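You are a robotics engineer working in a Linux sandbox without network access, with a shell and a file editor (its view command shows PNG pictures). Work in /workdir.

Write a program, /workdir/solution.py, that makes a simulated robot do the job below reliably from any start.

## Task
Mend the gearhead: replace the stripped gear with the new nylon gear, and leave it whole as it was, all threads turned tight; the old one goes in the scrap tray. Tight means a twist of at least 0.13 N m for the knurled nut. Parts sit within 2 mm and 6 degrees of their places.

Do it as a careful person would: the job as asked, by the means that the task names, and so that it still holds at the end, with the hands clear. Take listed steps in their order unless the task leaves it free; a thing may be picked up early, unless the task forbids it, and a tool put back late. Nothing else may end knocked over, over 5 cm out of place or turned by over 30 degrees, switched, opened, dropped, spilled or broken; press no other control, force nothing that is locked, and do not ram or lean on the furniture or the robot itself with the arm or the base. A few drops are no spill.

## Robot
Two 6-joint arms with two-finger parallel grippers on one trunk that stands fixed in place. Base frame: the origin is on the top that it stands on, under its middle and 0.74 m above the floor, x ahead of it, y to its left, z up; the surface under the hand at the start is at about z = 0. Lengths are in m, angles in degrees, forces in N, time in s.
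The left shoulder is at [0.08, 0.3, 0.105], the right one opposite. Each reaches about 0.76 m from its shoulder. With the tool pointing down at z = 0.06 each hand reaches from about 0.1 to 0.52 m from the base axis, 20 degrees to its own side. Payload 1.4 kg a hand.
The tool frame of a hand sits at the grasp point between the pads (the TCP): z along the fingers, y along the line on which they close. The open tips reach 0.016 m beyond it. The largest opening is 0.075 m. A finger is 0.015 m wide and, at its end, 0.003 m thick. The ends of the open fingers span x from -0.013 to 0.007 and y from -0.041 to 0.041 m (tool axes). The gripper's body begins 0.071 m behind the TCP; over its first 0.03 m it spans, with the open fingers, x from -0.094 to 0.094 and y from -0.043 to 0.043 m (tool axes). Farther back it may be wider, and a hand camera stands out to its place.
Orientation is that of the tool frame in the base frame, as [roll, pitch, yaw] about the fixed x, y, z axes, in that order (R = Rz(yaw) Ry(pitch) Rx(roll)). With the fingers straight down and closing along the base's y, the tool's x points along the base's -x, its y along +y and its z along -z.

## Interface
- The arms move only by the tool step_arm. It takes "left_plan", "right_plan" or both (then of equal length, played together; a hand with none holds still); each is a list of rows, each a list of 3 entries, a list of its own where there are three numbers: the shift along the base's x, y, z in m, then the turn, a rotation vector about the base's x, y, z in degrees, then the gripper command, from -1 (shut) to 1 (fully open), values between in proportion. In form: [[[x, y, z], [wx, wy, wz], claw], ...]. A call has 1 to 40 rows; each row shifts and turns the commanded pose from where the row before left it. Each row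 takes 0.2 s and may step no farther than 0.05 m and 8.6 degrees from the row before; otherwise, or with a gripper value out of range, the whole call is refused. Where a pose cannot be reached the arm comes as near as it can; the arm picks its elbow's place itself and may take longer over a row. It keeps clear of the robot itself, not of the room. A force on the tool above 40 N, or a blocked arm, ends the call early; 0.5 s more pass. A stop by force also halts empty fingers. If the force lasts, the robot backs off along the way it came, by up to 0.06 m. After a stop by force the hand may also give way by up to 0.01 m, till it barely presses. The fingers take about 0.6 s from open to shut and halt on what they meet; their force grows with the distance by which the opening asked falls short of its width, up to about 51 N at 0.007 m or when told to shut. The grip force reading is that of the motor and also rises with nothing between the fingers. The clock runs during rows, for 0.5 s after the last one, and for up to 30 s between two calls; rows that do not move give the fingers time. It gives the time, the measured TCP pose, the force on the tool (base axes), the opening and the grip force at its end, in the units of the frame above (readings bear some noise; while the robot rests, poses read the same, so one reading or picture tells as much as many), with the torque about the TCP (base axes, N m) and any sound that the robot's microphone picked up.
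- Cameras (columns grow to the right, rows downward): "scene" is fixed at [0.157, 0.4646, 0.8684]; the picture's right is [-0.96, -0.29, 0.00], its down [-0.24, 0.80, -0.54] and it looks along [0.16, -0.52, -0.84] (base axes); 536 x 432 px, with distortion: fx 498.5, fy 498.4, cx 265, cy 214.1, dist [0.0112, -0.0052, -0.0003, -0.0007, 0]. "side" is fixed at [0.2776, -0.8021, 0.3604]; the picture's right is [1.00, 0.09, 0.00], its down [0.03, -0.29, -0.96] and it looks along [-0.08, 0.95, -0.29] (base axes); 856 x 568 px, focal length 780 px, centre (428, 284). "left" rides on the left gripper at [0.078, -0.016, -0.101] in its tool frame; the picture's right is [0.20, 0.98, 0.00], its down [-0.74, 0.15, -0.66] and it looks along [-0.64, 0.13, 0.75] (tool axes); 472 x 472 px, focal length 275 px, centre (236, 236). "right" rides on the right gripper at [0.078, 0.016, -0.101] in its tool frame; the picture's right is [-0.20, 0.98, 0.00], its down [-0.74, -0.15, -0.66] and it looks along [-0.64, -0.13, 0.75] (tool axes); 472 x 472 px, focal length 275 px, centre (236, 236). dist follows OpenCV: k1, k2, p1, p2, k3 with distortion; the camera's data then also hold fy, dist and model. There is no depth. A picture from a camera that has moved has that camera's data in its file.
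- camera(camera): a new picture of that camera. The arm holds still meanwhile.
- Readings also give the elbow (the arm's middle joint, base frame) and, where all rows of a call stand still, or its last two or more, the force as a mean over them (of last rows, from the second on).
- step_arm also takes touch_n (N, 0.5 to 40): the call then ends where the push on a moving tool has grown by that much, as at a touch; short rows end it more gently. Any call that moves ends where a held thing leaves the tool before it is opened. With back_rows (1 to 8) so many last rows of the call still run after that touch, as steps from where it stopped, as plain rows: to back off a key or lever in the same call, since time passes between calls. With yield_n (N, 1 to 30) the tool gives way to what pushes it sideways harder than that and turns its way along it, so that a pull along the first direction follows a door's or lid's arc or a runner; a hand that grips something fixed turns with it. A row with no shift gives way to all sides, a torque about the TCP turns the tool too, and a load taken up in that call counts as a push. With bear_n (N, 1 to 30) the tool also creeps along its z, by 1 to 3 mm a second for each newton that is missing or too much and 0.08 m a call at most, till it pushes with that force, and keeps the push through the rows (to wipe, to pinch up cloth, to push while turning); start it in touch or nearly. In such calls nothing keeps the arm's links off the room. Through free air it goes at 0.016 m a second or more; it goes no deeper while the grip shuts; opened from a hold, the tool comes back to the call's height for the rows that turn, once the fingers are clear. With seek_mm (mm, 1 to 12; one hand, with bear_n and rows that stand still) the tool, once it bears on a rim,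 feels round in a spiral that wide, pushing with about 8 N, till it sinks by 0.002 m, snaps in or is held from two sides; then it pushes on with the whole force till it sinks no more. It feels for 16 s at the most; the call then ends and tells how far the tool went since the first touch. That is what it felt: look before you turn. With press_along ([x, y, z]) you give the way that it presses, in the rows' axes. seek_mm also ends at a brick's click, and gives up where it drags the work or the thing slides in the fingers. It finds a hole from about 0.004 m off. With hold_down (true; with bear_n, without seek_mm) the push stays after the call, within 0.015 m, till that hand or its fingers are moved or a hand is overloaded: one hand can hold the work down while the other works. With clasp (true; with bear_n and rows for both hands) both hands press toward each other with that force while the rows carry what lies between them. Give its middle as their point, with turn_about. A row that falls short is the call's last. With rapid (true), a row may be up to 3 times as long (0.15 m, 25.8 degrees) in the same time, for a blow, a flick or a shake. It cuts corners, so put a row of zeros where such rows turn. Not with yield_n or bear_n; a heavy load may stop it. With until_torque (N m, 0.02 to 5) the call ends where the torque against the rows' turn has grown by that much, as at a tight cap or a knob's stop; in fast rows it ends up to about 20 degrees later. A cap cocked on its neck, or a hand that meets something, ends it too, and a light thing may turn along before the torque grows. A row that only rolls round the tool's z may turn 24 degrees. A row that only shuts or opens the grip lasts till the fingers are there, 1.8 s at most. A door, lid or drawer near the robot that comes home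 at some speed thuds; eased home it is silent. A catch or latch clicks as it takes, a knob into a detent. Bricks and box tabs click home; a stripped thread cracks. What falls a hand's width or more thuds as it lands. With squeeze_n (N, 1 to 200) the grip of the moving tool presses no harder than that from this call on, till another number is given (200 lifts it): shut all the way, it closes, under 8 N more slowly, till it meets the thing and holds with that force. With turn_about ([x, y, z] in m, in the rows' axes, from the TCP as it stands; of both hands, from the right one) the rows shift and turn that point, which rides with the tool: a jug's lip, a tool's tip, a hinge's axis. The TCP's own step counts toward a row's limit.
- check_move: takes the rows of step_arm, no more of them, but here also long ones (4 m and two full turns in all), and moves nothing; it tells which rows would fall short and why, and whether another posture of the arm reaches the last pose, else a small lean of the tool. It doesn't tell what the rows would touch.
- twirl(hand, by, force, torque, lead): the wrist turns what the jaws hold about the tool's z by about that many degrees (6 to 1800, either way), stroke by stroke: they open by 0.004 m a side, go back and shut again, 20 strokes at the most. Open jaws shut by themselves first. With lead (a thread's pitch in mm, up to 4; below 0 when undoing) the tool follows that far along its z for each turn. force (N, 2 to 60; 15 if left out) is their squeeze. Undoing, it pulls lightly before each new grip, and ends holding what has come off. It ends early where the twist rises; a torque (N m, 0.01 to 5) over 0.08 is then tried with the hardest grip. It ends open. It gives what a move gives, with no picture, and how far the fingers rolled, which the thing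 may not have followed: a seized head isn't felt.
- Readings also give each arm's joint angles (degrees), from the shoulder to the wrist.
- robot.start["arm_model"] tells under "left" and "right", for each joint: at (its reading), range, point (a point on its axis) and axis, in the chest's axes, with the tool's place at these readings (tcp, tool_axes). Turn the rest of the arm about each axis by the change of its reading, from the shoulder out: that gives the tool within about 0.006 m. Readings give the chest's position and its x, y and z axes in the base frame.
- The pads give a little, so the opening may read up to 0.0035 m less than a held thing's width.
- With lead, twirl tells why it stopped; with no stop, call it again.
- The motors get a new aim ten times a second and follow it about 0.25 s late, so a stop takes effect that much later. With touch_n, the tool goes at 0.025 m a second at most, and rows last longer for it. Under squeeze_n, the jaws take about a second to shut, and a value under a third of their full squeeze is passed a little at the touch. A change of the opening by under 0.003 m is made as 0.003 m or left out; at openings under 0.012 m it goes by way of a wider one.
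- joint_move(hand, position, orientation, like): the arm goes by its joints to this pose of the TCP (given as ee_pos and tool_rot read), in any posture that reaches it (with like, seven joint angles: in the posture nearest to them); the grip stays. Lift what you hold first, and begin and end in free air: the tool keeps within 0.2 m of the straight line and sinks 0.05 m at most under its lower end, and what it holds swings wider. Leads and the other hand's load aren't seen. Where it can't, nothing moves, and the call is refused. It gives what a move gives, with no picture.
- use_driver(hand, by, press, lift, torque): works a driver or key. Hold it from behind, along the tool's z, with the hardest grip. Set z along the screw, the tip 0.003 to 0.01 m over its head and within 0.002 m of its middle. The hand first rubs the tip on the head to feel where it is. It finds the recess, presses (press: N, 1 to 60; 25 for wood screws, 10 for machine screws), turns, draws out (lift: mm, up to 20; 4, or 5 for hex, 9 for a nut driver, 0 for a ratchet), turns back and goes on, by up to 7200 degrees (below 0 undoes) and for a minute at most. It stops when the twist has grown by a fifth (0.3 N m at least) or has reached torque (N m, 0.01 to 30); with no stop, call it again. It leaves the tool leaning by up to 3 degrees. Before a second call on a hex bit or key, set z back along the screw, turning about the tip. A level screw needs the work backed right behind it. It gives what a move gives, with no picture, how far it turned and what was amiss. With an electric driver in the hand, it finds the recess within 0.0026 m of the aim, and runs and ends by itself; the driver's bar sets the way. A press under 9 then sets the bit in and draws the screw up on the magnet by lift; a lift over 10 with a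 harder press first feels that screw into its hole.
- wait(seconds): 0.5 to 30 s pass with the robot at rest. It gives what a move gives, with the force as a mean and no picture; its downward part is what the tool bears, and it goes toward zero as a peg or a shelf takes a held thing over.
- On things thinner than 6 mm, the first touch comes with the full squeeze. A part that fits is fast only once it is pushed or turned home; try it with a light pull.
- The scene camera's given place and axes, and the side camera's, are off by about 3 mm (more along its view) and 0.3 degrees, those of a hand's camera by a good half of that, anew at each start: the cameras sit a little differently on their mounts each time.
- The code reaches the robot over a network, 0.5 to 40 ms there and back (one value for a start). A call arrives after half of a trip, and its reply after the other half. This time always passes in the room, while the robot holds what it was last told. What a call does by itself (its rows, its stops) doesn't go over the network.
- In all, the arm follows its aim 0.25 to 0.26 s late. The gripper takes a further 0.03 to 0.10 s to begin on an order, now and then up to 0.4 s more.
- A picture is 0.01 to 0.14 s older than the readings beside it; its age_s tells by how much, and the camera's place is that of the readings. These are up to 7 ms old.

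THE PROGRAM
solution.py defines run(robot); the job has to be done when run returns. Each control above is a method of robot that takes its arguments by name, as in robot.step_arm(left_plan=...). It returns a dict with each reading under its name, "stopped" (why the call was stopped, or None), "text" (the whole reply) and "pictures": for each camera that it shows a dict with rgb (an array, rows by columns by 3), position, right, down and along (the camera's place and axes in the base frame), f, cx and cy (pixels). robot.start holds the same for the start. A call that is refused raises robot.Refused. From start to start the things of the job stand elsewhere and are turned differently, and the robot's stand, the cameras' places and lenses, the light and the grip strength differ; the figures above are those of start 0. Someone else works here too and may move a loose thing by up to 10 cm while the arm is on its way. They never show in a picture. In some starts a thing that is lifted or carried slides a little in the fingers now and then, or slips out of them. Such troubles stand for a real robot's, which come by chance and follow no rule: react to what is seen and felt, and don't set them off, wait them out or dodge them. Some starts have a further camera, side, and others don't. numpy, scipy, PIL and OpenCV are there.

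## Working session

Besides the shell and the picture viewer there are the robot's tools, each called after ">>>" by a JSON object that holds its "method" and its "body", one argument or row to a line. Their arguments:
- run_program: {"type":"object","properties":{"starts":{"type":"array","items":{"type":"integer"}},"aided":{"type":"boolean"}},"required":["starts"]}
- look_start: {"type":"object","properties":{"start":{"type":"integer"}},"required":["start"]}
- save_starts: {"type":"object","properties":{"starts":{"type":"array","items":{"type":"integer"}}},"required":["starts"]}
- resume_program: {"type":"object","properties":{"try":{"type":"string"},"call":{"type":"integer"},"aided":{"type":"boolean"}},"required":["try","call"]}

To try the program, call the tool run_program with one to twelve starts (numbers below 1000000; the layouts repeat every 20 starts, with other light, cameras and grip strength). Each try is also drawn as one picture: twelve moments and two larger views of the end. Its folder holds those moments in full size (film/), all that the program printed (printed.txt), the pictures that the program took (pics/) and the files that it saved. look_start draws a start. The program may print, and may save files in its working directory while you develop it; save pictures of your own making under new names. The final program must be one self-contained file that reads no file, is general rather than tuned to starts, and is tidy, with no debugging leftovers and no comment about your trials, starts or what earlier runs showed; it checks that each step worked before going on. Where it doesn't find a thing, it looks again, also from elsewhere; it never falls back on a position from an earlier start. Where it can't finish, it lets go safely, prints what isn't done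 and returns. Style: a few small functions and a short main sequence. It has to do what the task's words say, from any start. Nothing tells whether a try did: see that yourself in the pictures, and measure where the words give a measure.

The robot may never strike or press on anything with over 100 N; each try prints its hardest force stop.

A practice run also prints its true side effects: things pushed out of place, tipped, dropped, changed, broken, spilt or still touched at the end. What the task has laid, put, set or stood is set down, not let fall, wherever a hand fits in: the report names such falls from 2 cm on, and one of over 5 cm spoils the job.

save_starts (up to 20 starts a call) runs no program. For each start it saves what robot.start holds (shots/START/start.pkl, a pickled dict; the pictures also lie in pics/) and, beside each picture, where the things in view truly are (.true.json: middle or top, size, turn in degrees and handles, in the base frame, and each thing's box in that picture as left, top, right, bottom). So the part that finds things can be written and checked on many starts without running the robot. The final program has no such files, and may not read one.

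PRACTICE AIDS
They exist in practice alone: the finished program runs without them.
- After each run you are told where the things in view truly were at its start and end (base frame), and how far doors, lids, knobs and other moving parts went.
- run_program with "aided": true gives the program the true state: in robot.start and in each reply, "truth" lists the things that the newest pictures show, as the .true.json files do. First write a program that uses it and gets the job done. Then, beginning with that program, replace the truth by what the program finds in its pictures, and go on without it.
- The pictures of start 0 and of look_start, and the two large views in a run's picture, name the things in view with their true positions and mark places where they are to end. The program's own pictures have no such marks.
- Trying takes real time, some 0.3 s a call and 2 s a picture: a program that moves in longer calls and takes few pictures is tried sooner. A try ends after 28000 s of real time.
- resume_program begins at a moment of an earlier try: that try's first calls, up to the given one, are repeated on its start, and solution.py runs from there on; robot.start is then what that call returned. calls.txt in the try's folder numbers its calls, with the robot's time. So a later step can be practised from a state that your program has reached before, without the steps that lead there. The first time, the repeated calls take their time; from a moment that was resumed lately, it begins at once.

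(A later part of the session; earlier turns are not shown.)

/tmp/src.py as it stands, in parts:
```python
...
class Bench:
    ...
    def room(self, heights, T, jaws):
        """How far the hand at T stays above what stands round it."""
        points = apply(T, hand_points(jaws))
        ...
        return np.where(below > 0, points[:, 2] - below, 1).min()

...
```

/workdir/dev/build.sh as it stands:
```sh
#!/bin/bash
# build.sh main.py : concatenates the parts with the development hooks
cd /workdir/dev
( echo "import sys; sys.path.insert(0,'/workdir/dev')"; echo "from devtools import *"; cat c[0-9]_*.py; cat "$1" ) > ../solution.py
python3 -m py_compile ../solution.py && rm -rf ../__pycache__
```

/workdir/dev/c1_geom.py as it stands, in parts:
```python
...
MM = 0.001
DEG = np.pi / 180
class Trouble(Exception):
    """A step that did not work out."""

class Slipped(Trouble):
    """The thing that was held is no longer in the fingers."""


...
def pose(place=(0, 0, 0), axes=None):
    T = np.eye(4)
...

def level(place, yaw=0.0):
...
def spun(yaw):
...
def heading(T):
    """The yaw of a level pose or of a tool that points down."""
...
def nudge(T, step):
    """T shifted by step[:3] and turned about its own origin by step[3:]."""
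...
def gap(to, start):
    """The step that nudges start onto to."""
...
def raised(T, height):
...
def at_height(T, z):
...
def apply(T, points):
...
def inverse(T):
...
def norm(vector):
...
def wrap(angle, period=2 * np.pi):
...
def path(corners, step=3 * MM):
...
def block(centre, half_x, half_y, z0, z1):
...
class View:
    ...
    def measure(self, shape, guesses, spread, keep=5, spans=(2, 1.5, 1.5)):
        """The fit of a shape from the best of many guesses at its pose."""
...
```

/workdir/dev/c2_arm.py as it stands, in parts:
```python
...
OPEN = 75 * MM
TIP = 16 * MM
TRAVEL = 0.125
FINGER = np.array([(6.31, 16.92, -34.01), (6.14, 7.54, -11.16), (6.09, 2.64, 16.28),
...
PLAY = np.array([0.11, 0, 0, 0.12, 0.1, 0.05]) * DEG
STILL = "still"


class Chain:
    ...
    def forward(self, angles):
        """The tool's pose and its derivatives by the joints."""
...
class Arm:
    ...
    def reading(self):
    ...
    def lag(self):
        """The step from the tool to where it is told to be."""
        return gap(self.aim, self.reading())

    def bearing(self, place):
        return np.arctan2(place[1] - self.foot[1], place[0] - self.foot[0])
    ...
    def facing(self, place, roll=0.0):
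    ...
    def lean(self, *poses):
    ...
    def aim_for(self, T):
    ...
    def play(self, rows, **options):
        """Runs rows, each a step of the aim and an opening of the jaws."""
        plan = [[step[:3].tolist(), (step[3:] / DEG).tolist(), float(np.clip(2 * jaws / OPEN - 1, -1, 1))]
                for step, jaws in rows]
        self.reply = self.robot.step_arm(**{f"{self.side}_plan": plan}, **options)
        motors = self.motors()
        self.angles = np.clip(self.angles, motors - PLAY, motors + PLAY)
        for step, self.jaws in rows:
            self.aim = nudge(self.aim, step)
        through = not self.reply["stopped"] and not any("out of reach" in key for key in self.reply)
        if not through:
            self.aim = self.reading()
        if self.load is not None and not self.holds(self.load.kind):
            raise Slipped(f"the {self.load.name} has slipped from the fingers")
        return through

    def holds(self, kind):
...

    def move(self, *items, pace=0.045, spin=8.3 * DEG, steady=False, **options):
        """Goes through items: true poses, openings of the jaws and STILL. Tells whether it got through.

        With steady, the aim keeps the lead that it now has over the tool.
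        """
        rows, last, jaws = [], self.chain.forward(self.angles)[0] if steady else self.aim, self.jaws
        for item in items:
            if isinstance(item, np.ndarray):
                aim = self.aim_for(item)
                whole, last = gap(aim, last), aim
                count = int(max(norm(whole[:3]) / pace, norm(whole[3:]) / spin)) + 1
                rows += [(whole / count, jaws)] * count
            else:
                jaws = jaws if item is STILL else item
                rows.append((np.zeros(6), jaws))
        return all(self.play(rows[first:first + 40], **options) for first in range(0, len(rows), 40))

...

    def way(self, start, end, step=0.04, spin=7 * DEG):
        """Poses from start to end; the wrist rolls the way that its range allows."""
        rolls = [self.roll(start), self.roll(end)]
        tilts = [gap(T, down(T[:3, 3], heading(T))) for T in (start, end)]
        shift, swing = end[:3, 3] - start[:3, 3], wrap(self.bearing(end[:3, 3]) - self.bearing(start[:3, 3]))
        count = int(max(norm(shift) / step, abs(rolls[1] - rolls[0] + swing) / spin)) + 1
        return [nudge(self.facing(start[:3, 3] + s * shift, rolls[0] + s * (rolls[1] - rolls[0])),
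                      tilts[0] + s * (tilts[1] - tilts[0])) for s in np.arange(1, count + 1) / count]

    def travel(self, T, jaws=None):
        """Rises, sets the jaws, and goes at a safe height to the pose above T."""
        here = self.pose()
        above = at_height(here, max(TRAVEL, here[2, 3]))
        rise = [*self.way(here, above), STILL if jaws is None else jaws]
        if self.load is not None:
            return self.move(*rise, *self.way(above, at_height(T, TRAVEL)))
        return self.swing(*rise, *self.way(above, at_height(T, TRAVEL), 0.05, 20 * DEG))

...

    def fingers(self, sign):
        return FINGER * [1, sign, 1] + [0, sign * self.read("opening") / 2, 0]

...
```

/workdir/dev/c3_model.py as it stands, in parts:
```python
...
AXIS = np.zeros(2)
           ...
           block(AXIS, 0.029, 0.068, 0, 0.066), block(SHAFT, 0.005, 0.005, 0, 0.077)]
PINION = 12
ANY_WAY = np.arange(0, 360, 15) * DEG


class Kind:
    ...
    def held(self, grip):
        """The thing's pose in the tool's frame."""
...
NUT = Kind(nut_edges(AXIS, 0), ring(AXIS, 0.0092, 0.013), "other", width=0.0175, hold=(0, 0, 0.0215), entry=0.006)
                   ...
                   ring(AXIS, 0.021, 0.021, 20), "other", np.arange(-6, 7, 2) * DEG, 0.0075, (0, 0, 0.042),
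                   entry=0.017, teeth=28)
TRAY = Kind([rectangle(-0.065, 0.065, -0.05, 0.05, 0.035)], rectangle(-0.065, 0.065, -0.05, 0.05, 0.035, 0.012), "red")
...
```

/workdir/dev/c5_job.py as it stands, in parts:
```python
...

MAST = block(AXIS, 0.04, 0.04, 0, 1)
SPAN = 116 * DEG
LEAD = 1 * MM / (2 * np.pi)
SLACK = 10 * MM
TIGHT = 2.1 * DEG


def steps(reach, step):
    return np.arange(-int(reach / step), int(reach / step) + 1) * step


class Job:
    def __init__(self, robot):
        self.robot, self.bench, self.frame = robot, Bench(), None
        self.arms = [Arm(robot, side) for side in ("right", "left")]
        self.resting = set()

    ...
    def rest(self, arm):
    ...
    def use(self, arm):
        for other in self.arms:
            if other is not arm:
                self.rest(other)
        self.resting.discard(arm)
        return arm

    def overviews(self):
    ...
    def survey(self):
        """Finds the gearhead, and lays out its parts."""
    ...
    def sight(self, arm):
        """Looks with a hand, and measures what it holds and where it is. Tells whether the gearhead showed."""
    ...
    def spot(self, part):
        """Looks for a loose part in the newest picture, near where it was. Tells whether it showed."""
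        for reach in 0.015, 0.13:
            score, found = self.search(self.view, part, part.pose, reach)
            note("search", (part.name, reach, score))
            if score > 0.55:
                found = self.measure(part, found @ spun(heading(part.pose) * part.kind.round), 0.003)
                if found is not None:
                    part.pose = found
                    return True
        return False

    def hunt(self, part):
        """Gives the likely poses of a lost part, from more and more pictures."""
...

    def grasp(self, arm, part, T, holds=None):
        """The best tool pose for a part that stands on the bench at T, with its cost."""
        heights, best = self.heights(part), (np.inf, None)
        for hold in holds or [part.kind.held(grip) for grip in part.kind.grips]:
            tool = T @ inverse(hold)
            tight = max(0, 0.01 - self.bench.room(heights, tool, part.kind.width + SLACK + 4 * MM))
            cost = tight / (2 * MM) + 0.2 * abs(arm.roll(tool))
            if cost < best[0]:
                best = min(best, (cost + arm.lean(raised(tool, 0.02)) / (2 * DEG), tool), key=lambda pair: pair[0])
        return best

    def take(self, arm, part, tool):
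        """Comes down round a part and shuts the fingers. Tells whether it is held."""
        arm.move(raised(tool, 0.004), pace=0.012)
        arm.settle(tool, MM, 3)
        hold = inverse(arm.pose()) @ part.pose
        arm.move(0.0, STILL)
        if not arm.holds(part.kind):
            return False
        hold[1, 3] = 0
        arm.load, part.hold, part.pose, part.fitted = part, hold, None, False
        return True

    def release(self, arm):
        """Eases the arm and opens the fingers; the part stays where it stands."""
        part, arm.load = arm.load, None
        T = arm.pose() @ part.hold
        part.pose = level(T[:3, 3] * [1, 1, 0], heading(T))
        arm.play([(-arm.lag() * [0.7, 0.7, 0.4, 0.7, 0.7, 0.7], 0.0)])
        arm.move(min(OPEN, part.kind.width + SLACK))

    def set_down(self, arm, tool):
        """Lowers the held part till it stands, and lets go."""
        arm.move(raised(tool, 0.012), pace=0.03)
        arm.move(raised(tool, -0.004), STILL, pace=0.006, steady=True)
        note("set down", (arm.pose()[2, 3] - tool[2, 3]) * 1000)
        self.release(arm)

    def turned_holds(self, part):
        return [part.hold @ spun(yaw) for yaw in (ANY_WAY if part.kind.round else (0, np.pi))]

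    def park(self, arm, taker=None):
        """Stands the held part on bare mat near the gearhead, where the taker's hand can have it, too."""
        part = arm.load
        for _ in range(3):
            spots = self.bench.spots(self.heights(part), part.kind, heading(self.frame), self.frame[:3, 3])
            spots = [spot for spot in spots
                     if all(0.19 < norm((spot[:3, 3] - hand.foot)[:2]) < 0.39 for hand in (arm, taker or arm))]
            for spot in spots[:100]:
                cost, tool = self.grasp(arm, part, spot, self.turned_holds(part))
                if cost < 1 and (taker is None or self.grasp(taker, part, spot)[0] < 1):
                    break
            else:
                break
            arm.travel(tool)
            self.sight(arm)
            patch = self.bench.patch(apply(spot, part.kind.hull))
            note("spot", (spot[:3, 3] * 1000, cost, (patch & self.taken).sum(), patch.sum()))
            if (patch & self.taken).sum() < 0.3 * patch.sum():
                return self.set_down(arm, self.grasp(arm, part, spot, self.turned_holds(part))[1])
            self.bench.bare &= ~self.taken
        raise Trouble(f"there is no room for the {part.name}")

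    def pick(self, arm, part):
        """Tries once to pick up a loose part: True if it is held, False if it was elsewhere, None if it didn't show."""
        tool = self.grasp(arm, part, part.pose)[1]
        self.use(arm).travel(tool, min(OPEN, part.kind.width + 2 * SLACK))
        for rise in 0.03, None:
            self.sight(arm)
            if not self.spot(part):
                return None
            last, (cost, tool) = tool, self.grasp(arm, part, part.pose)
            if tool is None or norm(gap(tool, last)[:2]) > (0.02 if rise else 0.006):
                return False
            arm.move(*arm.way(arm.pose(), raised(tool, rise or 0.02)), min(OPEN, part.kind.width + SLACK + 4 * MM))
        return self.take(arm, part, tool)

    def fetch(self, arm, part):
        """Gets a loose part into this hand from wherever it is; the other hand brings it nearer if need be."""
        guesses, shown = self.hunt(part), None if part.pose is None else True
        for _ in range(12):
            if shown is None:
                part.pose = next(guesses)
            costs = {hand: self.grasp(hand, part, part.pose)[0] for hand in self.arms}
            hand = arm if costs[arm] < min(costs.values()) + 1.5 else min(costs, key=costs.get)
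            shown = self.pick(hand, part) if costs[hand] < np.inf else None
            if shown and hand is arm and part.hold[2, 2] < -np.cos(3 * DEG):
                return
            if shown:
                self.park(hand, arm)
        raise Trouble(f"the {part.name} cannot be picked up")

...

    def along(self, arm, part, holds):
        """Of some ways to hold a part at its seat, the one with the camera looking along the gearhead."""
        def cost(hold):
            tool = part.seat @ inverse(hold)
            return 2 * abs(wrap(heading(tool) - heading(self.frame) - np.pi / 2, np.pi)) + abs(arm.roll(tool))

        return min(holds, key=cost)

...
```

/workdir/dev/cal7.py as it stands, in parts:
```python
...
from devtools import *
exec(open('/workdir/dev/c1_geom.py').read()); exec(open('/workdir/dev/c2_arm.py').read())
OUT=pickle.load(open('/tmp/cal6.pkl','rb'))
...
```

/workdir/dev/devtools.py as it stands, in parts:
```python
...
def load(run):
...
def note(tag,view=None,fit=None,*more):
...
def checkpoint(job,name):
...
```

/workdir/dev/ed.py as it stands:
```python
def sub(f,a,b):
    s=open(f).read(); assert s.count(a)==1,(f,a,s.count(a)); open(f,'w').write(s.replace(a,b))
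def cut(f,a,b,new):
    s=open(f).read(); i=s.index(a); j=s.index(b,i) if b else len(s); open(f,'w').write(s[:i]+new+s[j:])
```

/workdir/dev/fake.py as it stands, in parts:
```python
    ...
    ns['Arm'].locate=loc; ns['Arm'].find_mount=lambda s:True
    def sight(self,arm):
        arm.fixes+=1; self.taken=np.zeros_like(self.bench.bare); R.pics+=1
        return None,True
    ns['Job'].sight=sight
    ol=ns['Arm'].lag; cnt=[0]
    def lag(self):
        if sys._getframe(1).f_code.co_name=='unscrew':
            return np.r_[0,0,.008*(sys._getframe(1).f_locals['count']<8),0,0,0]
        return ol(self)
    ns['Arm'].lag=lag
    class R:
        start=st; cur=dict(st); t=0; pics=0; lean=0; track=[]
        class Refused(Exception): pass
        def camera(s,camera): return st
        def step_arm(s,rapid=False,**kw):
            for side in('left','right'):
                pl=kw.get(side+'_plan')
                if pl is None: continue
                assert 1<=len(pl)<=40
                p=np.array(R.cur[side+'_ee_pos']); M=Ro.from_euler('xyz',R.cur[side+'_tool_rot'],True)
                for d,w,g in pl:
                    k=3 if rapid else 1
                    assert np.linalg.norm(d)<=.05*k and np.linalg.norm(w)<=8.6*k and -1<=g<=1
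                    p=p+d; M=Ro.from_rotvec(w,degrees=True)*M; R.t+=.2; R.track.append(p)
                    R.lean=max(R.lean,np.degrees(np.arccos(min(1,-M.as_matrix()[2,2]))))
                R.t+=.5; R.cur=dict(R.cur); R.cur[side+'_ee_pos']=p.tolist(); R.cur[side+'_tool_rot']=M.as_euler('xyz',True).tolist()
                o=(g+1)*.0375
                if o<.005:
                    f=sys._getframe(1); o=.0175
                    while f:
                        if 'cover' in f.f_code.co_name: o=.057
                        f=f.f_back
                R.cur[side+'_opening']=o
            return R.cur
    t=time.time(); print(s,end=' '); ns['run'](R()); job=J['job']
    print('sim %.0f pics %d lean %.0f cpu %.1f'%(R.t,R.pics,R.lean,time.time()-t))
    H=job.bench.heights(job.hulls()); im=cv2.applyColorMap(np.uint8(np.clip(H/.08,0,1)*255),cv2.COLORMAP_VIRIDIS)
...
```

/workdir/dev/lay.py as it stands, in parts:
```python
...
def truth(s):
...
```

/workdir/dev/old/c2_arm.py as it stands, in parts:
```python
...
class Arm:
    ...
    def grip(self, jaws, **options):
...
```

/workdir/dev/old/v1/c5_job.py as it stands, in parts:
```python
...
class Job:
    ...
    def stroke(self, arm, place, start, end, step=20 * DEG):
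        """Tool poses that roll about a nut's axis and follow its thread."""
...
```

View /workdir/start0/pics/000_side.png

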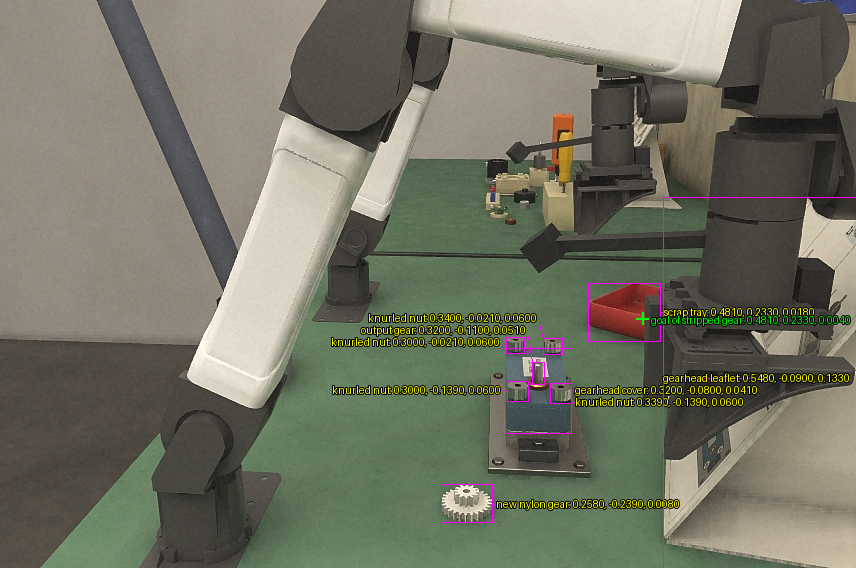

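View /workdir/start0/pics/000_scene.png

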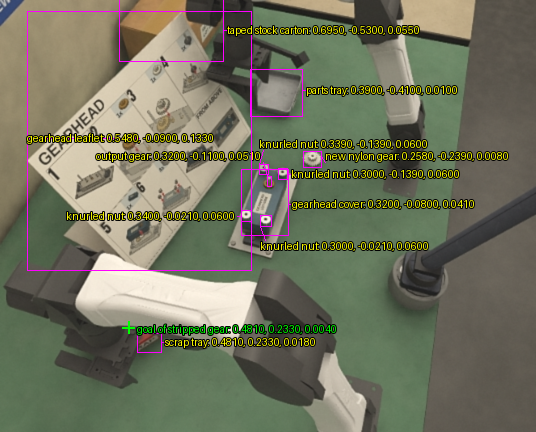

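```bash
cd /workdir/dev; python3 - <<'E'
from ed import *
f='c2_arm.py'
sub(f,'''        return gap(self.aim, self.reading())

    def bearing''','''        return gap(self.aim, self.chain.forward(self.angles)[0])

    def miss(self, T):
        """The step from the tool to a true pose."""
        return gap(self.aim_for(T), self.chain.forward(self.angles)[0])

    def bearing''')
cut(f,'    def move(self','    def way(self','''    def move(self, *items, lead=np.zeros(6), pace=0.045, spin=8.3 * DEG, **options):
        """Goes through items: true poses, which the aim passes by lead, openings of the jaws and STILL."""
        rows, last, jaws = [], self.aim, self.jaws
        for item in items:
            if isinstance(item, np.ndarray):
                aim = nudge(self.aim_for(item), lead)
                whole, last = gap(aim, last), aim
                count = int(max(norm(whole[:3]) / pace, norm(whole[3:]) / spin)) + 1
                rows += [(whole / count, jaws)] * count
            else:
                jaws = jaws if item is STILL else item
                rows.append((np.zeros(6), jaws))
        for first in range(0, len(rows), 40):
            self.play(rows[first:first + 40], **options)

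    def shift(self, step, rows=1):
        self.play([(np.asarray(step) / rows, self.jaws)] * rows)

    def settle(self, T, within=0.7 * MM, tries=4):
        """Creeps onto T against the friction of the joints. Tells whether it was there already."""
        for count in range(tries):
            miss = self.miss(T)
            if norm(miss[:3] * [1, 1, 0.4]) < within and norm(miss[3:]) < 0.8 * DEG:
                return count == 0
            self.shift(0.75 * np.clip(miss, -CREEP, CREEP))
        return False

    def sink(self, T, pace, push=0.011):
        """Creeps straight down to T. Where it meets something that bears the push, it eases off and tells so."""
        lead = self.lag()
        while self.miss(T)[2] < -0.5 * MM:
            if self.lag()[2] < lead[2] - push:
                self.shift(0.7 * (lead - self.lag()))
                return False
            self.shift(0.6 * np.clip(self.miss(T), -CREEP / 8, CREEP / 8) * [1, 1, 0, 1, 1, 1] - pace * UP)
        return True

    def pull(self):
        """Pulls lightly upward. Tells whether what is held came along; if not, eases off again."""
        height = self.pose()[2, 3]
        self.shift(0.012 * UP, 2)
        note("pull", (self.pose()[2, 3] - height) * 1000)
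        if self.pose()[2, 3] > height + 0.0025:
            return True
        self.shift(-0.012 * UP)
        return False

''')
sub(f,'''STILL = "still"
''','''CREEP = np.repeat([0.02, 0.06], 3)
UP = np.eye(6)[2]
STILL = "still"
''')
sub(f,'''        through = not self.reply["stopped"] and not any("out of reach" in key for key in self.reply)
        if not through:
            self.aim = self.reading()
        if self.load is not None and not self.holds(self.load.kind):
            raise Slipped(f"the {self.load.name} has slipped from the fingers")
        return through
''','''        stopped = self.reply["stopped"] or any("out of reach" in key for key in self.reply)
        if stopped:
            self.aim = self.reading()
        if self.load is not None and not self.holds(self.load.kind):
            raise Mishap(f"the {self.load.name} has slipped from the fingers")
        if stopped:
            raise Mishap(f"the {self.side} hand was stopped on its way")
''')
cut(f,'    def travel(self','    def fingers(self','''    def travel(self, T, jaws=STILL):
        """Rises, sets the jaws, and goes at a safe height to the pose above T."""
        here = self.pose()
        above = at_height(here, max(TRAVEL, here[2, 3]))
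        if self.load is None:
            self.swing(*self.way(here, above), jaws, *self.way(above, at_height(T, TRAVEL), 0.05, 20 * DEG))
        else:
            self.move(*self.way(here, above), jaws, *self.way(above, at_height(T, TRAVEL)))

    def swing(self, *items, **options):
        self.move(*items, pace=0.07, spin=25 * DEG, rapid=True, **options)

''')
f='c1_geom.py'
sub(f,'''class Slipped(Trouble):
    """The thing that was held is no longer in the fingers."""''','''class Mishap(Trouble):
    """A step that went wrong in such a way that it may be tried again."""''')

f='c3_model.py'
sub(f,'entry=0.017, teeth=28)','entry=0.0115, teeth=28)')

f='c5_job.py'
cut(f,'MAST =','def steps','''MAST = block(AXIS, 0.04, 0.04, 0, 1)
SLACK = 10 * MM
TRIES = [level((0, 0, 0))] * 2 + [level(apply(spun(k * 2.4), [radius * MM, 0, 0]), turned * DEG) for k, (radius, turned)
                                  in enumerate([(0.9, 0), (0.9, 0), (0.9, 0), (0, 1), (0, -1), (1.8, 0), (1.8, 0), (1.8, 0)])]


''')
sub(f,'''            if score > 0.55:
                found = self.measure(part, found @ spun(heading(part.pose) * part.kind.round), 0.003)
                if found is not None:
                    part.pose = found
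                    return True
''','''            if score > 0.55 and part is not self.tray:
                found = self.measure(part, found @ spun(heading(part.pose) * part.kind.round), 0.003)
            if score > 0.55 and found is not None:
                part.pose = found
                return True
''')
cut(f,'    def grasp(self','    def take(self','''    def holds(self, arm, part):
        """The ways to hold a part in which this hand's wrist can bring it to its seat."""
        holds = [part.kind.held(grip) for grip in part.kind.grips]
        return [hold for hold in holds if part.kind.round or abs(arm.roll(part.seat @ inverse(hold))) < SPAN]

    def grasp(self, arm, part, T, holds=None):
        """The best tool pose for a part that stands on the bench at T, with its cost."""
        heights, best = self.heights(part), (np.inf, None)
        for hold in holds or self.holds(arm, part):
            tool = T @ inverse(hold)
            tight = max(0, 0.01 - self.bench.room(heights, tool, part.kind.width + SLACK + 4 * MM))
            cost = tight / (2 * MM) + 0.2 * abs(arm.roll(tool))
            if cost < best[0]:
                best = min(best, (cost + arm.lean(raised(tool, 0.02)) / (2 * DEG), tool), key=lambda pair: pair[0])
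        return best

''')
cut(f,'    def take(self','    def turned_holds','''    def take(self, arm, part, tool):
        """Comes down round a part and shuts the fingers."""
        arm.move(raised(tool, 0.004), lead=arm.lag(), pace=0.012)
        arm.settle(tool, MM, 3)
        hold = inverse(arm.pose()) @ part.pose
        arm.move(0.0, STILL)
        if not arm.holds(part.kind):
            raise Mishap(f"the {part.name} is not in the fingers")
        hold[1, 3] = 0
        arm.load, part.hold, part.pose, part.fitted = part, hold, None, False

    def release(self, arm, height=0.0):
        """Opens the fingers; the part stays where it stands."""
        part, arm.load = arm.load, None
        T = arm.pose() @ part.hold
        part.pose = at_height(level(T[:3, 3], heading(T)), height)
        arm.move(min(OPEN, part.kind.width + SLACK))

    def set_down(self, arm, tool, height=0.0):
        """Lowers the held part till it stands, and lets go."""
        arm.move(raised(tool, 0.008), lead=arm.lag(), pace=0.025)
        arm.sink(raised(tool, -0.012), 3 * MM, 0.006)
        note("set down", (arm.pose()[2, 3] - tool[2, 3]) * 1000)
        self.release(arm, height)

''')
sub(f,'self.grasp(taker, part, spot)[0] < 1):','self.grasp(taker, part, tool @ part.hold)[0] < 1):')
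sub(f,'''            arm.move(*arm.way(arm.pose(), raised(tool, rise or 0.02)), min(OPEN, part.kind.width + SLACK + 4 * MM))
        return self.take(arm, part, tool)
''','''            arm.move(*arm.way(arm.pose(), raised(tool, rise or 0.02)), min(OPEN, part.kind.width + SLACK + 4 * MM),
                     lead=arm.lag())
        self.take(arm, part, tool)
        return True
''')
cut(f,'    def along(self',None,'''    def along(self, arm, tools):
        """Of some tool poses, the one with the camera looking along the gearhead."""
        return min(tools, key=lambda tool: 2 * abs(wrap(heading(tool) - heading(self.frame) - np.pi / 2, np.pi))
                   + abs(arm.roll(tool)))

    def seat_grasp(self, arm, part):
        return self.along(arm, [part.seat @ inverse(hold) for hold in self.holds(arm, part)])

    def nearest(self, T):
        return min(self.arms, key=lambda arm: norm((T[:3, 3] - arm.foot)[:2]))

    def arm_for(self, part):
        if part.kind is NUT:
            return self.nearest(part.seat)
        return min(self.arms, key=lambda arm: arm.lean(raised(self.seat_grasp(arm, part), part.kind.entry + 0.006)) / DEG
                   + (arm.side == "left"))

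    def approach(self, arm, part, tool):
        """Brings the open fingers over a fitted part, and makes sure of where they are."""
        for roll in (0, 80 * DEG, -80 * DEG) if arm.fixes < 3 else ():
            arm.travel(arm.facing(part.seat[:3, 3], roll))
            self.sight(arm)
        arm.travel(tool, min(OPEN, part.kind.width + SLACK + 8 * MM * (part.kind is not NUT)))
        self.sight(arm)
        arm.move(raised(tool, 0.025), lead=arm.lag())
        if not self.sight(arm):
            raise Mishap("the gearhead is not where it was seen")

    def lift_out(self, arm, part):
        """Draws a fitted part straight up off its pins."""
        tool = self.seat_grasp(arm, part)
        self.approach(arm, part, tool)
        self.take(arm, part, tool)
        arm.move(*arm.way(arm.pose(), raised(arm.pose(), part.kind.entry + 0.01), 0.005), lead=arm.lag())

    def line_up(self, arm, seat):
        """Brings the held part to rest just over the pins of a seat."""
        part, over = arm.load, raised(seat, arm.load.kind.entry + 0.0025)
        arm.move(*arm.way(arm.pose(), raised(over, 0.004) @ inverse(part.hold)), lead=arm.lag())
        arm.settle(over @ inverse(part.hold), 0.5 * MM, 2)
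        for _ in range(3):
            self.sight(arm)
            note("miss", gap(arm.pose() @ part.hold, seat) * np.repeat([1000, 1 / DEG], 3))
            if arm.settle(over @ inverse(part.hold), 0.45 * MM):
                break

    def meshing_seats(self, part):
        """The seats of a part, turned so that a gear's teeth fall between those of the pinion that drives it."""
        if not part.kind.teeth:
            return [part.seat]
        driver = self.new_gear if part is self.output else self.brass
        phase = (heading(self.frame) - heading(driver.pose)) * PINION
        return [level(part.seat[:3, 3], heading(self.frame) + (phase + k * 2 * np.pi) / part.kind.teeth)
                for k in range(part.kind.teeth)]

    def push_home(self, arm, seat):
        """Lowers a part that is on its pins; a gear is turned a little if its teeth meet. Tells whether it is home."""
        part = arm.load
        for share in (0, 1 / 3, -1 / 3, 1 / 6, 1 / 2) if part.kind.teeth else (0, 0):
            tool = seat @ spun(share * 2 * np.pi / max(part.kind.teeth, 1)) @ inverse(part.hold)
            if share:
                arm.settle(at_height(tool, arm.pose()[2, 3] + 0.003), MM, 3)
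            arm.sink(raised(tool, -0.003), 3 * MM)
            self.sight(arm)
            note("home", gap(arm.pose() @ part.hold, seat) * np.repeat([1000, 1 / DEG], 3))
            if (arm.pose() @ part.hold)[2, 3] < seat[2, 3] + 1.5 * MM:
                return True
        return False

    def insert(self, arm, part):
        """Sets the held part on its pins."""
        tool = self.along(arm, [seat @ inverse(part.hold) for seat in self.meshing_seats(part)])
        part.seat = tool @ part.hold
        arm.travel(tool)
        self.sight(arm)
        for shift in TRIES:
            seat = part.seat @ shift
            self.line_up(arm, seat)
            if arm.sink(raised(seat, part.kind.entry - 0.004) @ inverse(part.hold), 1.5 * MM) and self.push_home(arm, seat):
                self.release(arm, seat[2, 3])
                part.fitted = True
                return arm.move(raised(arm.pose(), 0.03), lead=arm.lag(), pace=0.012)
        raise Mishap(f"the {part.name} does not go onto its seat")

    def unscrew(self, arm, nut):
        """Turns a nut off its stud and holds it."""
        wrench = Wrench(arm, nut.seat[:3, 3])
        self.approach(arm, nut, wrench.tool(wrench.low))
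        arm.move(wrench.tool(wrench.low), lead=arm.lag(), pace=0.012)
        wrench.undo()
        arm.load, nut.hold, nut.pose, nut.fitted = nut, NUT.held(0), None, False

    def screw_on(self, arm, nut):
        """Starts the held nut on its stud and turns it tight."""
        nut.hold = nut.hold @ spun(heading(inverse(nut.hold)))
        wrench = Wrench(arm, nut.seat[:3, 3] + [0, 0, NUT.entry])
        arm.travel(wrench.tool(wrench.high))
        self.sight(arm)
        for shift in TRIES[1:5]:
            self.line_up(arm, shift @ level(nut.seat[:3, 3], heading(wrench.tool(wrench.high))))
            if wrench.start(nut):
                arm.load, nut.pose, nut.fitted = None, nut.seat, True
                return wrench.tighten()
        raise Mishap("a nut does not take its thread")

    # ------------------------------------------------------------ the steps

    def take_off(self, part):
        """Takes a part off the gearhead, and stands it on the mat or, if it is scrap, in the tray."""
        arm = self.use(self.arm_for(part))
        if part.fitted:
            (self.unscrew if part.kind is NUT else self.lift_out)(arm, part)
        if part is self.old_gear:
            self.scrap(part)
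        elif arm.load is part:
            self.park(arm)

    def scrap(self, part):
        """Stands a part in the middle of the scrap tray."""
        guesses, shown = self.hunt(self.tray), self.tray.pose is not None
        for _ in range(8):
            if not shown:
                for arm in self.arms:
                    if arm.load is part:
                        self.park(arm)
                self.tray.pose = next(guesses)
            arm = self.nearest(self.tray.pose)
            self.fetch(arm, part)
            last = self.tray.pose
            arm.travel(arm.facing(last[:3, 3]))
            self.sight(arm)
            shown = self.spot(self.tray)
            if shown and norm(gap(self.tray.pose, last)[:2]) < 0.025:
                floor = raised(self.tray.pose, TRAY_FLOOR)
                self.set_down(arm, self.along_tray(arm, floor), TRAY_FLOOR)
                return arm.travel(arm.pose())
        raise Trouble("the scrap tray cannot be reached")

    def along_tray(self, arm, floor):
        return min((floor @ inverse(hold) for hold in self.turned_holds(arm.load)), key=lambda tool: abs(arm.roll(tool)))

    def put_on(self, part):
        """Fetches a part and fits it."""
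        arm = self.arm_for(part)
        if part.fitted:
            self.unscrew(self.use(arm), part)
        self.fetch(arm, part)
        (self.screw_on if part.kind is NUT else self.insert)(arm, part)

    def recover(self, part):
        """Frees the hand after a mishap, and looks for where the part has got to."""
        arm = next(arm for arm in self.arms if arm not in self.resting)
        if arm.load is not None and arm.holds(part.kind):
            return self.park(arm)
        if arm.load is not None:
            arm.load, part.pose = None, level((arm.pose() @ part.hold)[:3, 3] * [1, 1, 0])
        arm.move(min(OPEN, part.kind.width + SLACK))
        arm.travel(arm.pose())
        self.sight(arm)

    def do(self, step, part):
        for _ in range(5):
            try:
                return step(part)
            except Mishap as mishap:
                print(f"{mishap}; trying again".capitalize())
                note("MISHAP", str(mishap))
                self.recover(part)
        raise Trouble(f"the {part.name} keeps going wrong")
''')
sub(f,'''        guesses, shown = self.hunt(part), None if part.pose is None else True
        for _ in range(12):
''','''        if arm.load is part:
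            return
        for hand in self.arms:
            if hand.load is part:
                self.park(hand, arm)
        guesses, shown = self.hunt(part), None if part.pose is None else True
        for _ in range(12):
''')
sub('c3_model.py','PINION = 12\n','PINION = 12\nTRAY_FLOOR = 4 * MM\n')
open('c4b_x','w')
E
rm c4b_x; git mv 2>/dev/null; mv c5_job.py c6_job.py
cat > c5_nut.py <<'E'


# ---------------------------------------------------------------- the nuts

SPAN = 116 * DEG
LEAD = 1 * MM / (2 * np.pi)
THREAD = 2060 * DEG
# The wrist winds up by one degree for about 0.1 N m.
SNUG, FIRM, TIGHT = np.array([0.7, 1.5, 2.1]) * DEG


class Wrench:
    """A hand that turns a nut, which stands at place, stroke by stroke."""

    def __init__(self, arm, place):
        self.arm, self.place, self.hold = arm, np.array(place), NUT.held(0)
        self.low, self.high = (sign * next((span for span in SPAN - np.arange(0, 60, 4) * DEG
                                            if arm.lean(self.tool(sign * span)) < 10 * DEG), 0) for sign in (-1, 1))
        self.roll, self.lead, self.turned = 0.0, np.zeros(6), 0.0

    def tool(self, roll):
        return level(self.place, self.arm.bearing(self.place) + roll) @ inverse(self.hold)

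    def arc(self, roll):
        start, self.roll = self.roll, roll
        return [self.tool(angle) for angle in np.linspace(start, roll, int(abs(roll - start) / (22 * DEG)) + 2)[1:]]

    def regrip(self, roll):
        """Opens the fingers and rolls back round the nut."""
        self.hold = NUT.held(0)
        self.arm.swing(NUT.width + SLACK, *self.arc(roll), lead=self.lead)
        self.lead[:3] += 0.6 * self.arm.miss(self.tool(roll))[:3]

    def turn(self, roll):
        """Turns the nut with the hardest grip. Gives the angle by which the wrist is wound up."""
        by = roll - self.roll
        self.place[2] += LEAD * by
        self.turned += abs(by)
        self.arm.swing(*[0.0][:int(self.arm.jaws > 0)], *self.arc(roll), lead=self.lead)
        note("turn", (self.turned / DEG, self.arm.lag()[5] / DEG, self.arm.miss(self.tool(roll))[:3] * 1000, self.lead[:3] * 1000))
        if not self.arm.holds(NUT):
            raise Mishap("the fingers have come off a nut")
        return self.arm.lag()[5] * np.sign(by)

    def undo(self):
        """Turns the nut till a light pull lifts it."""
        self.arm.settle(self.tool(self.low), 1.2 * MM, 2)
        self.roll, self.lead[:3] = self.low, self.arm.lag()[:3]
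        while self.turned < 1.6 * THREAD:
            self.turn(self.high)
            if self.turned > 0.95 * THREAD and self.arm.pull():
                return
            self.regrip(self.low)
        raise Mishap("a nut does not come off")

    def start(self, nut):
        """Presses the held nut on its stud and turns it once. Tells whether the thread has taken it."""
        self.hold, self.roll, self.turned = nut.hold, self.high, 0.0
        self.place[:2] = (self.arm.pose() @ nut.hold)[:2, 3]
        self.place[2] = nut.seat[2, 3] + NUT.entry
        self.arm.sink(raised(self.tool(self.high), -0.004), 1.5 * MM, 0.007)
        note("on stud", (gap(self.arm.pose() @ nut.hold, nut.seat)[:3] * 1000,))
        self.lead[:3] = self.arm.lag()[:3] - 0.003 * UP[:3]
        self.turn(self.low)
        self.lead[2] += 0.004
        self.arm.shift(0.004 * UP)
        self.place[:2] = nut.seat[:2, 3]
        return not self.arm.pull()

    def tighten(self):
        """Runs the nut down, and turns it on in small steps till the wrist is wound up enough."""
        while self.turned + self.high - self.low < 0.85 * THREAD:
            self.regrip(self.high)
            self.turn(self.low)
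        twists, bearing = [], 0.0
        twist = most = 0.0
        while twist < TIGHT and bearing < 50 * DEG and self.turned < 1.6 * THREAD:
            if self.roll < self.low + 4 * DEG:
                self.regrip(self.high)
            step = min(np.clip(12 * (TIGHT - twist), 4 * DEG, 20 * DEG), self.roll - self.low)
            twists.append(self.turn(self.roll - step))
            twist = twists[-1] - min(np.median(twists[:8]), DEG)
            most, bearing = max(most, twist), (bearing + step) * (twist > SNUG)
        self.arm.shift(-self.arm.lag() * [0, 0, 0, 0, 0, 0.7])
        self.arm.move(NUT.width + SLACK, raised(self.arm.pose(), 0.025), lead=self.lead)
        note("tight", (self.turned / DEG, most / DEG))
        if most < FIRM:
            raise Mishap("a nut does not get tight")
E
python3 - <<'E'
import sys; sys.path.insert(0,'/workdir/dev')
from ed import *
sub('c6_job.py','SLACK = 10 * MM\n','')
sub('c2_arm.py','TIP = 16 * MM\n','SLACK = 10 * MM\nTIP = 16 * MM\n')
E
cat > m1.py <<'E'


def run(robot):
    robot=Spy(robot)
    job = Job(robot)
    try:
        job.survey()
        for k,part in enumerate((*job.nuts, job.cover, job.output, job.old_gear)):
            log('===== take off',part.name)
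            job.do(job.take_off, part); checkpoint(job,'%02d'%k)
        for k,part in enumerate((job.new_gear, job.output, job.cover, *job.nuts)):
            log('===== put on',part.name)
            job.do(job.put_on, part); checkpoint(job,'%02d'%(k+7))
        for arm in job.arms:
            job.rest(arm)
    except (Trouble, robot.Refused) as trouble:
        print('TROUBLE', trouble); log('TROUBLE', trouble)
E
./build.sh m1.py; grep -n "steady\|Slipped" c?_*.py
```

```text
(no output)
```

```bash
cd /workdir/dev; python3 - <<'E'
from ed import *
f='c6_job.py'
sub(f,'''        arm.move(min(OPEN, part.kind.width + SLACK))

    def set_down''','''        arm.move(min(OPEN, part.kind.width + SLACK), raised(arm.pose(), 0.03), lead=arm.lag(), pace=0.015)

    def set_down''')
sub(f,'''                part.fitted = True
                return arm.move(raised(arm.pose(), 0.03), lead=arm.lag(), pace=0.012)
''','''                part.fitted = True
                return
''')
sub(f,'shift @ level(nut.seat[:3, 3], heading(wrench.tool(wrench.high))))','level(nut.seat[:3, 3], heading(wrench.tool(wrench.high))) @ shift)')
sub(f,'''        arm = next(arm for arm in self.arms if arm not in self.resting)
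''','''        arm = self.active
''')
sub(f,'''        self.resting.discard(arm)
        return arm''','''        self.resting.discard(arm)
        self.active = arm
        return arm''')
sub(f,'self.resting = set()','self.resting, self.active = set(), self.arms[0]')
cut(f,'    def do(self',None,'''    def do(self, step, part):
        for attempt in range(6):
            try:
                if attempt:
                    self.recover(part)
                return step(part)
            except Mishap as mishap:
                print(f"{mishap}; trying again".capitalize())
                note("MISHAP", str(mishap))
        raise Trouble(f"the {part.name} keeps going wrong")
''')
sub('c5_nut.py','self.turned > 0.95 * THREAD and','self.turned > 0.75 * THREAD and')
sub('c2_arm.py','self.shift(0.012 * UP, 2)','self.shift(0.014 * UP, 2)')
sub('c2_arm.py','self.shift(-0.012 * UP)','self.shift(-0.014 * UP)')
f='fake.py'
cut(f,"    def sight(self,arm):","    class R:",'''    def sight(self,arm):
        arm.fixes+=1; self.taken=np.zeros_like(self.bench.bare); R.pics+=1
        return True
    ns['Job'].sight=sight; ns['Job'].spot=lambda s,p:True; ns['Arm'].holds=lambda s,k:True
    ns['checkpoint']=lambda *a:None; ns['log']=lambda *a:None
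    def pull(self):
        f=sys._getframe(1); return f.f_code.co_name=='undo' and f.f_locals['self'].turned>2060*np.pi/180
    ns['Arm'].pull=pull
    ot=ns['Wrench'].turn
    def tn(self,r): ot(self,r); return max(0,self.turned-2060*np.pi/180)*.065
    ns['Wrench'].turn=tn
    osd=ns['Job'].set_down; leans=[]
    def sd(self,arm,tool,h=0.):
        leans.append('%s:%s%.0f'%(arm.load.name[:3],arm.side[0],arm.lean(tool)*57.3)); osd(self,arm,tool,h)
    ns['Job'].set_down=sd
    ol=ns['Job'].line_up
    def lu(self,arm,seat):
        leans.append('>%s:%s%.0f'%(arm.load.name[:3],arm.side[0],arm.lean(ns['raised'](seat,arm.load.kind.entry+.003)@np.linalg.inv(arm.load.hold))*57.3)); ol(self,arm,seat)
    ns['Job'].line_up=lu
''')
sub(f,'''                o=(g+1)*.0375
''','''                R.cur['stopped']=None; o=(g+1)*.0375
''')
sub(f,"time.time()-t))","time.time()-t),*leans)")
E
./build.sh m1.py; nproc; time python3 fake.py 0 1 2 3
```

```text
2
0 Traceback (most recent call last):
  File "/workdir/dev/fake.py", line 58, in <module>
    t=time.time(); print(s,end=' '); ns['run'](R()); job=J['job']
                                     ~~~~~~~~~^^^^^
  File "/workdir/solution.py", line 1311, in run
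    job.do(job.take_off, part); checkpoint(job,'%02d'%k)
    ~~~~~~^^^^^^^^^^^^^^^^^^^^
  File "/workdir/solution.py", line 1297, in do
    return step(part)
  File "/workdir/solution.py", line 1245, in take_off
    self.scrap(part)
    ~~~~~~~~~~^^^^^^
  File "/workdir/solution.py", line 1257, in scrap
    self.tray.pose = next(guesses)
                     ~~~~^^^^^^^^^
  File "/workdir/solution.py", line 1019, in hunt
    for view in views():
                ~~~~~^^
  File "/workdir/solution.py", line 1017, in views
    yield self.view
          ^^^^^^^^^
AttributeError: 'Job' object has no attribute 'view'

real	0m3.387s
user	0m3.336s
sys	0m0.190s
```

```bash
cd /workdir/dev; python3 - <<'E'
from ed import *
sub('fake.py',"    def pull(self):",'''    osv=ns['Job'].survey
    def sv(self):
        osv(self); T=lay.truth(s)
        for p,n in((self.tray,'scrap tray'),(self.new_gear,'new nylon gear')):
            if p.pose is None: p.pose=ns['level']([*T[n]['centre'][:2],0],np.radians(T[n]['yaw']))
    ns['Job'].survey=sv
    def pull(self):''')
E
time python3 fake.py
```

```text
0 sim 738 pics 65 lean 8 cpu 5.9 nut:r0 nut:r0 nut:r0 nut:r0 cov:r0 out:r0 str:r0 str:l0 >new:r0 >out:r0 >cov:r0 >nut:r0 >nut:r0 >nut:r0 >nut:r0
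1 sim 734 pics 64 lean 10 cpu 5.2 nut:r0 nut:r0 nut:r0 nut:r0 cov:r0 out:r0 str:r0 str:l0 >new:r0 >out:r0 >cov:r0 >nut:r0 >nut:r0 >nut:r0 >nut:r0
2 sim 754 pics 68 lean 2 cpu 5.4 nut:r0 nut:r0 nut:l0 nut:l0 cov:r0 out:r0 str:r0 str:l0 >new:r0 >out:r0 >cov:r0 >nut:r0 >nut:r0 >nut:l0 >nut:l0
3 sim 739 pics 65 lean 1 cpu 5.7 nut:r0 nut:r0 nut:r0 nut:r0 cov:r0 out:r0 str:r0 str:l0 >new:r0 >out:r0 >cov:r0 >nut:r0 >nut:r0 >nut:r0 >nut:r0
4 TROUBLE there is no room for the cover
sim 287 pics 20 lean 2 cpu 2.7 nut:r0 nut:r0 nut:l0 nut:l0
5 sim 737 pics 65 lean 4 cpu 6.9 nut:r0 nut:r0 nut:r0 nut:r0 cov:r0 out:r0 str:r0 str:l0 >new:r0 >out:r0 >cov:r0 >nut:r0 >nut:r0 >nut:r0 >nut:r0
6 sim 743 pics 65 lean 2 cpu 6.3 nut:r0 nut:r0 nut:r0 nut:r0 cov:r0 out:r0 str:r0 str:l0 >new:r0 >out:r0 >cov:r0 >nut:r0 >nut:r0 >nut:r0 >nut:r0
7 sim 737 pics 65 lean 2 cpu 5.1 nut:r0 nut:r0 nut:r0 nut:r0 cov:r0 out:r0 str:r0 str:l0 >new:r0 >out:r0 >cov:r0 >nut:r0 >nut:r0 >nut:r0 >nut:r0
8 sim 735 pics 65 lean 2 cpu 5.2 nut:r0 nut:r0 nut:r0 nut:r0 cov:r0 out:r0 str:r0 str:l0 >new:r0 >out:r0 >cov:r0 >nut:r0 >nut:r0 >nut:r0 >nut:r0
9 sim 739 pics 65 lean 2 cpu 5.5 nut:r0 nut:r0 nut:r0 nut:r0 cov:r0 out:r0 str:r0 str:l0 >new:r0 >out:r0 >cov:r0 >nut:r0 >nut:r0 >nut:r0 >nut:r0
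10 TROUBLE there is no room for the cover
sim 289 pics 20 lean 2 cpu 2.7 nut:r0 nut:r0 nut:l0 nut:l0
11 sim 741 pics 65 lean 2 cpu 6.2 nut:r0 nut:r0 nut:r0 nut:r0 cov:r0 out:r0 str:r0 str:l0 >new:r0 >out:r0 >cov:r0 >nut:r0 >nut:r0 >nut:r0 >nut:r0
12 sim 754 pics 68 lean 2 cpu 5.7 nut:r0 nut:r0 nut:l0 nut:l0 cov:r0 out:r0 str:r0 str:l0 >new:r0 >out:r0 >cov:r0 >nut:r0 >nut:r0 >nut:l0 >nut:l0
13 sim 743 pics 65 lean 2 cpu 6.3 nut:r0 nut:r0 nut:r0 nut:r0 cov:r0 out:r0 str:r0 str:l0 >new:r0 >out:r0 >cov:r0 >nut:r0 >nut:r0 >nut:r0 >nut:r0
14 sim 736 pics 65 lean 2 cpu 5.5 nut:r0 nut:r0 nut:r0 nut:r0 cov:r0 out:r0 str:r0 str:l0 >new:r0 >out:r0 >cov:r0 >nut:r0 >nut:r0 >nut:r0 >nut:r0
15 TROUBLE there is no room for the stripped gear
sim 320 pics 26 lean 2 cpu 2.9 nut:r0 nut:r0 nut:l0 nut:l0 cov:r0 out:r0
16 sim 737 pics 65 lean 2 cpu 5.7 nut:r0 nut:r0 nut:r0 nut:r0 cov:r0 out:r0 str:r0 str:l0 >new:r0 >out:r0 >cov:r0 >nut:r0 >nut:r0 >nut:r0 >nut:r0
17 TROUBLE there is no room for the stripped gear
sim 308 pics 23 lean 2 cpu 2.8 nut:r0 nut:r0 nut:r0 nut:r0 cov:r0 out:r0
18 sim 751 pics 68 lean 2 cpu 5.0 nut:r0 nut:r0 nut:l0 nut:l0 cov:r0 out:r0 str:r0 str:l0 >new:r0 >out:r0 >cov:r0 >nut:r0 >nut:r0 >nut:l0 >nut:l0
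19 sim 736 pics 65 lean 2 cpu 5.0 nut:r0 nut:r0 nut:r0 nut:r0 cov:r0 out:r0 str:r0 str:l0 >new:r0 >out:r0 >cov:r0 >nut:r0 >nut:r0 >nut:r0 >nut:r0
real	1m42.726s
user	1m41.630s
sys	0m1.608s
```

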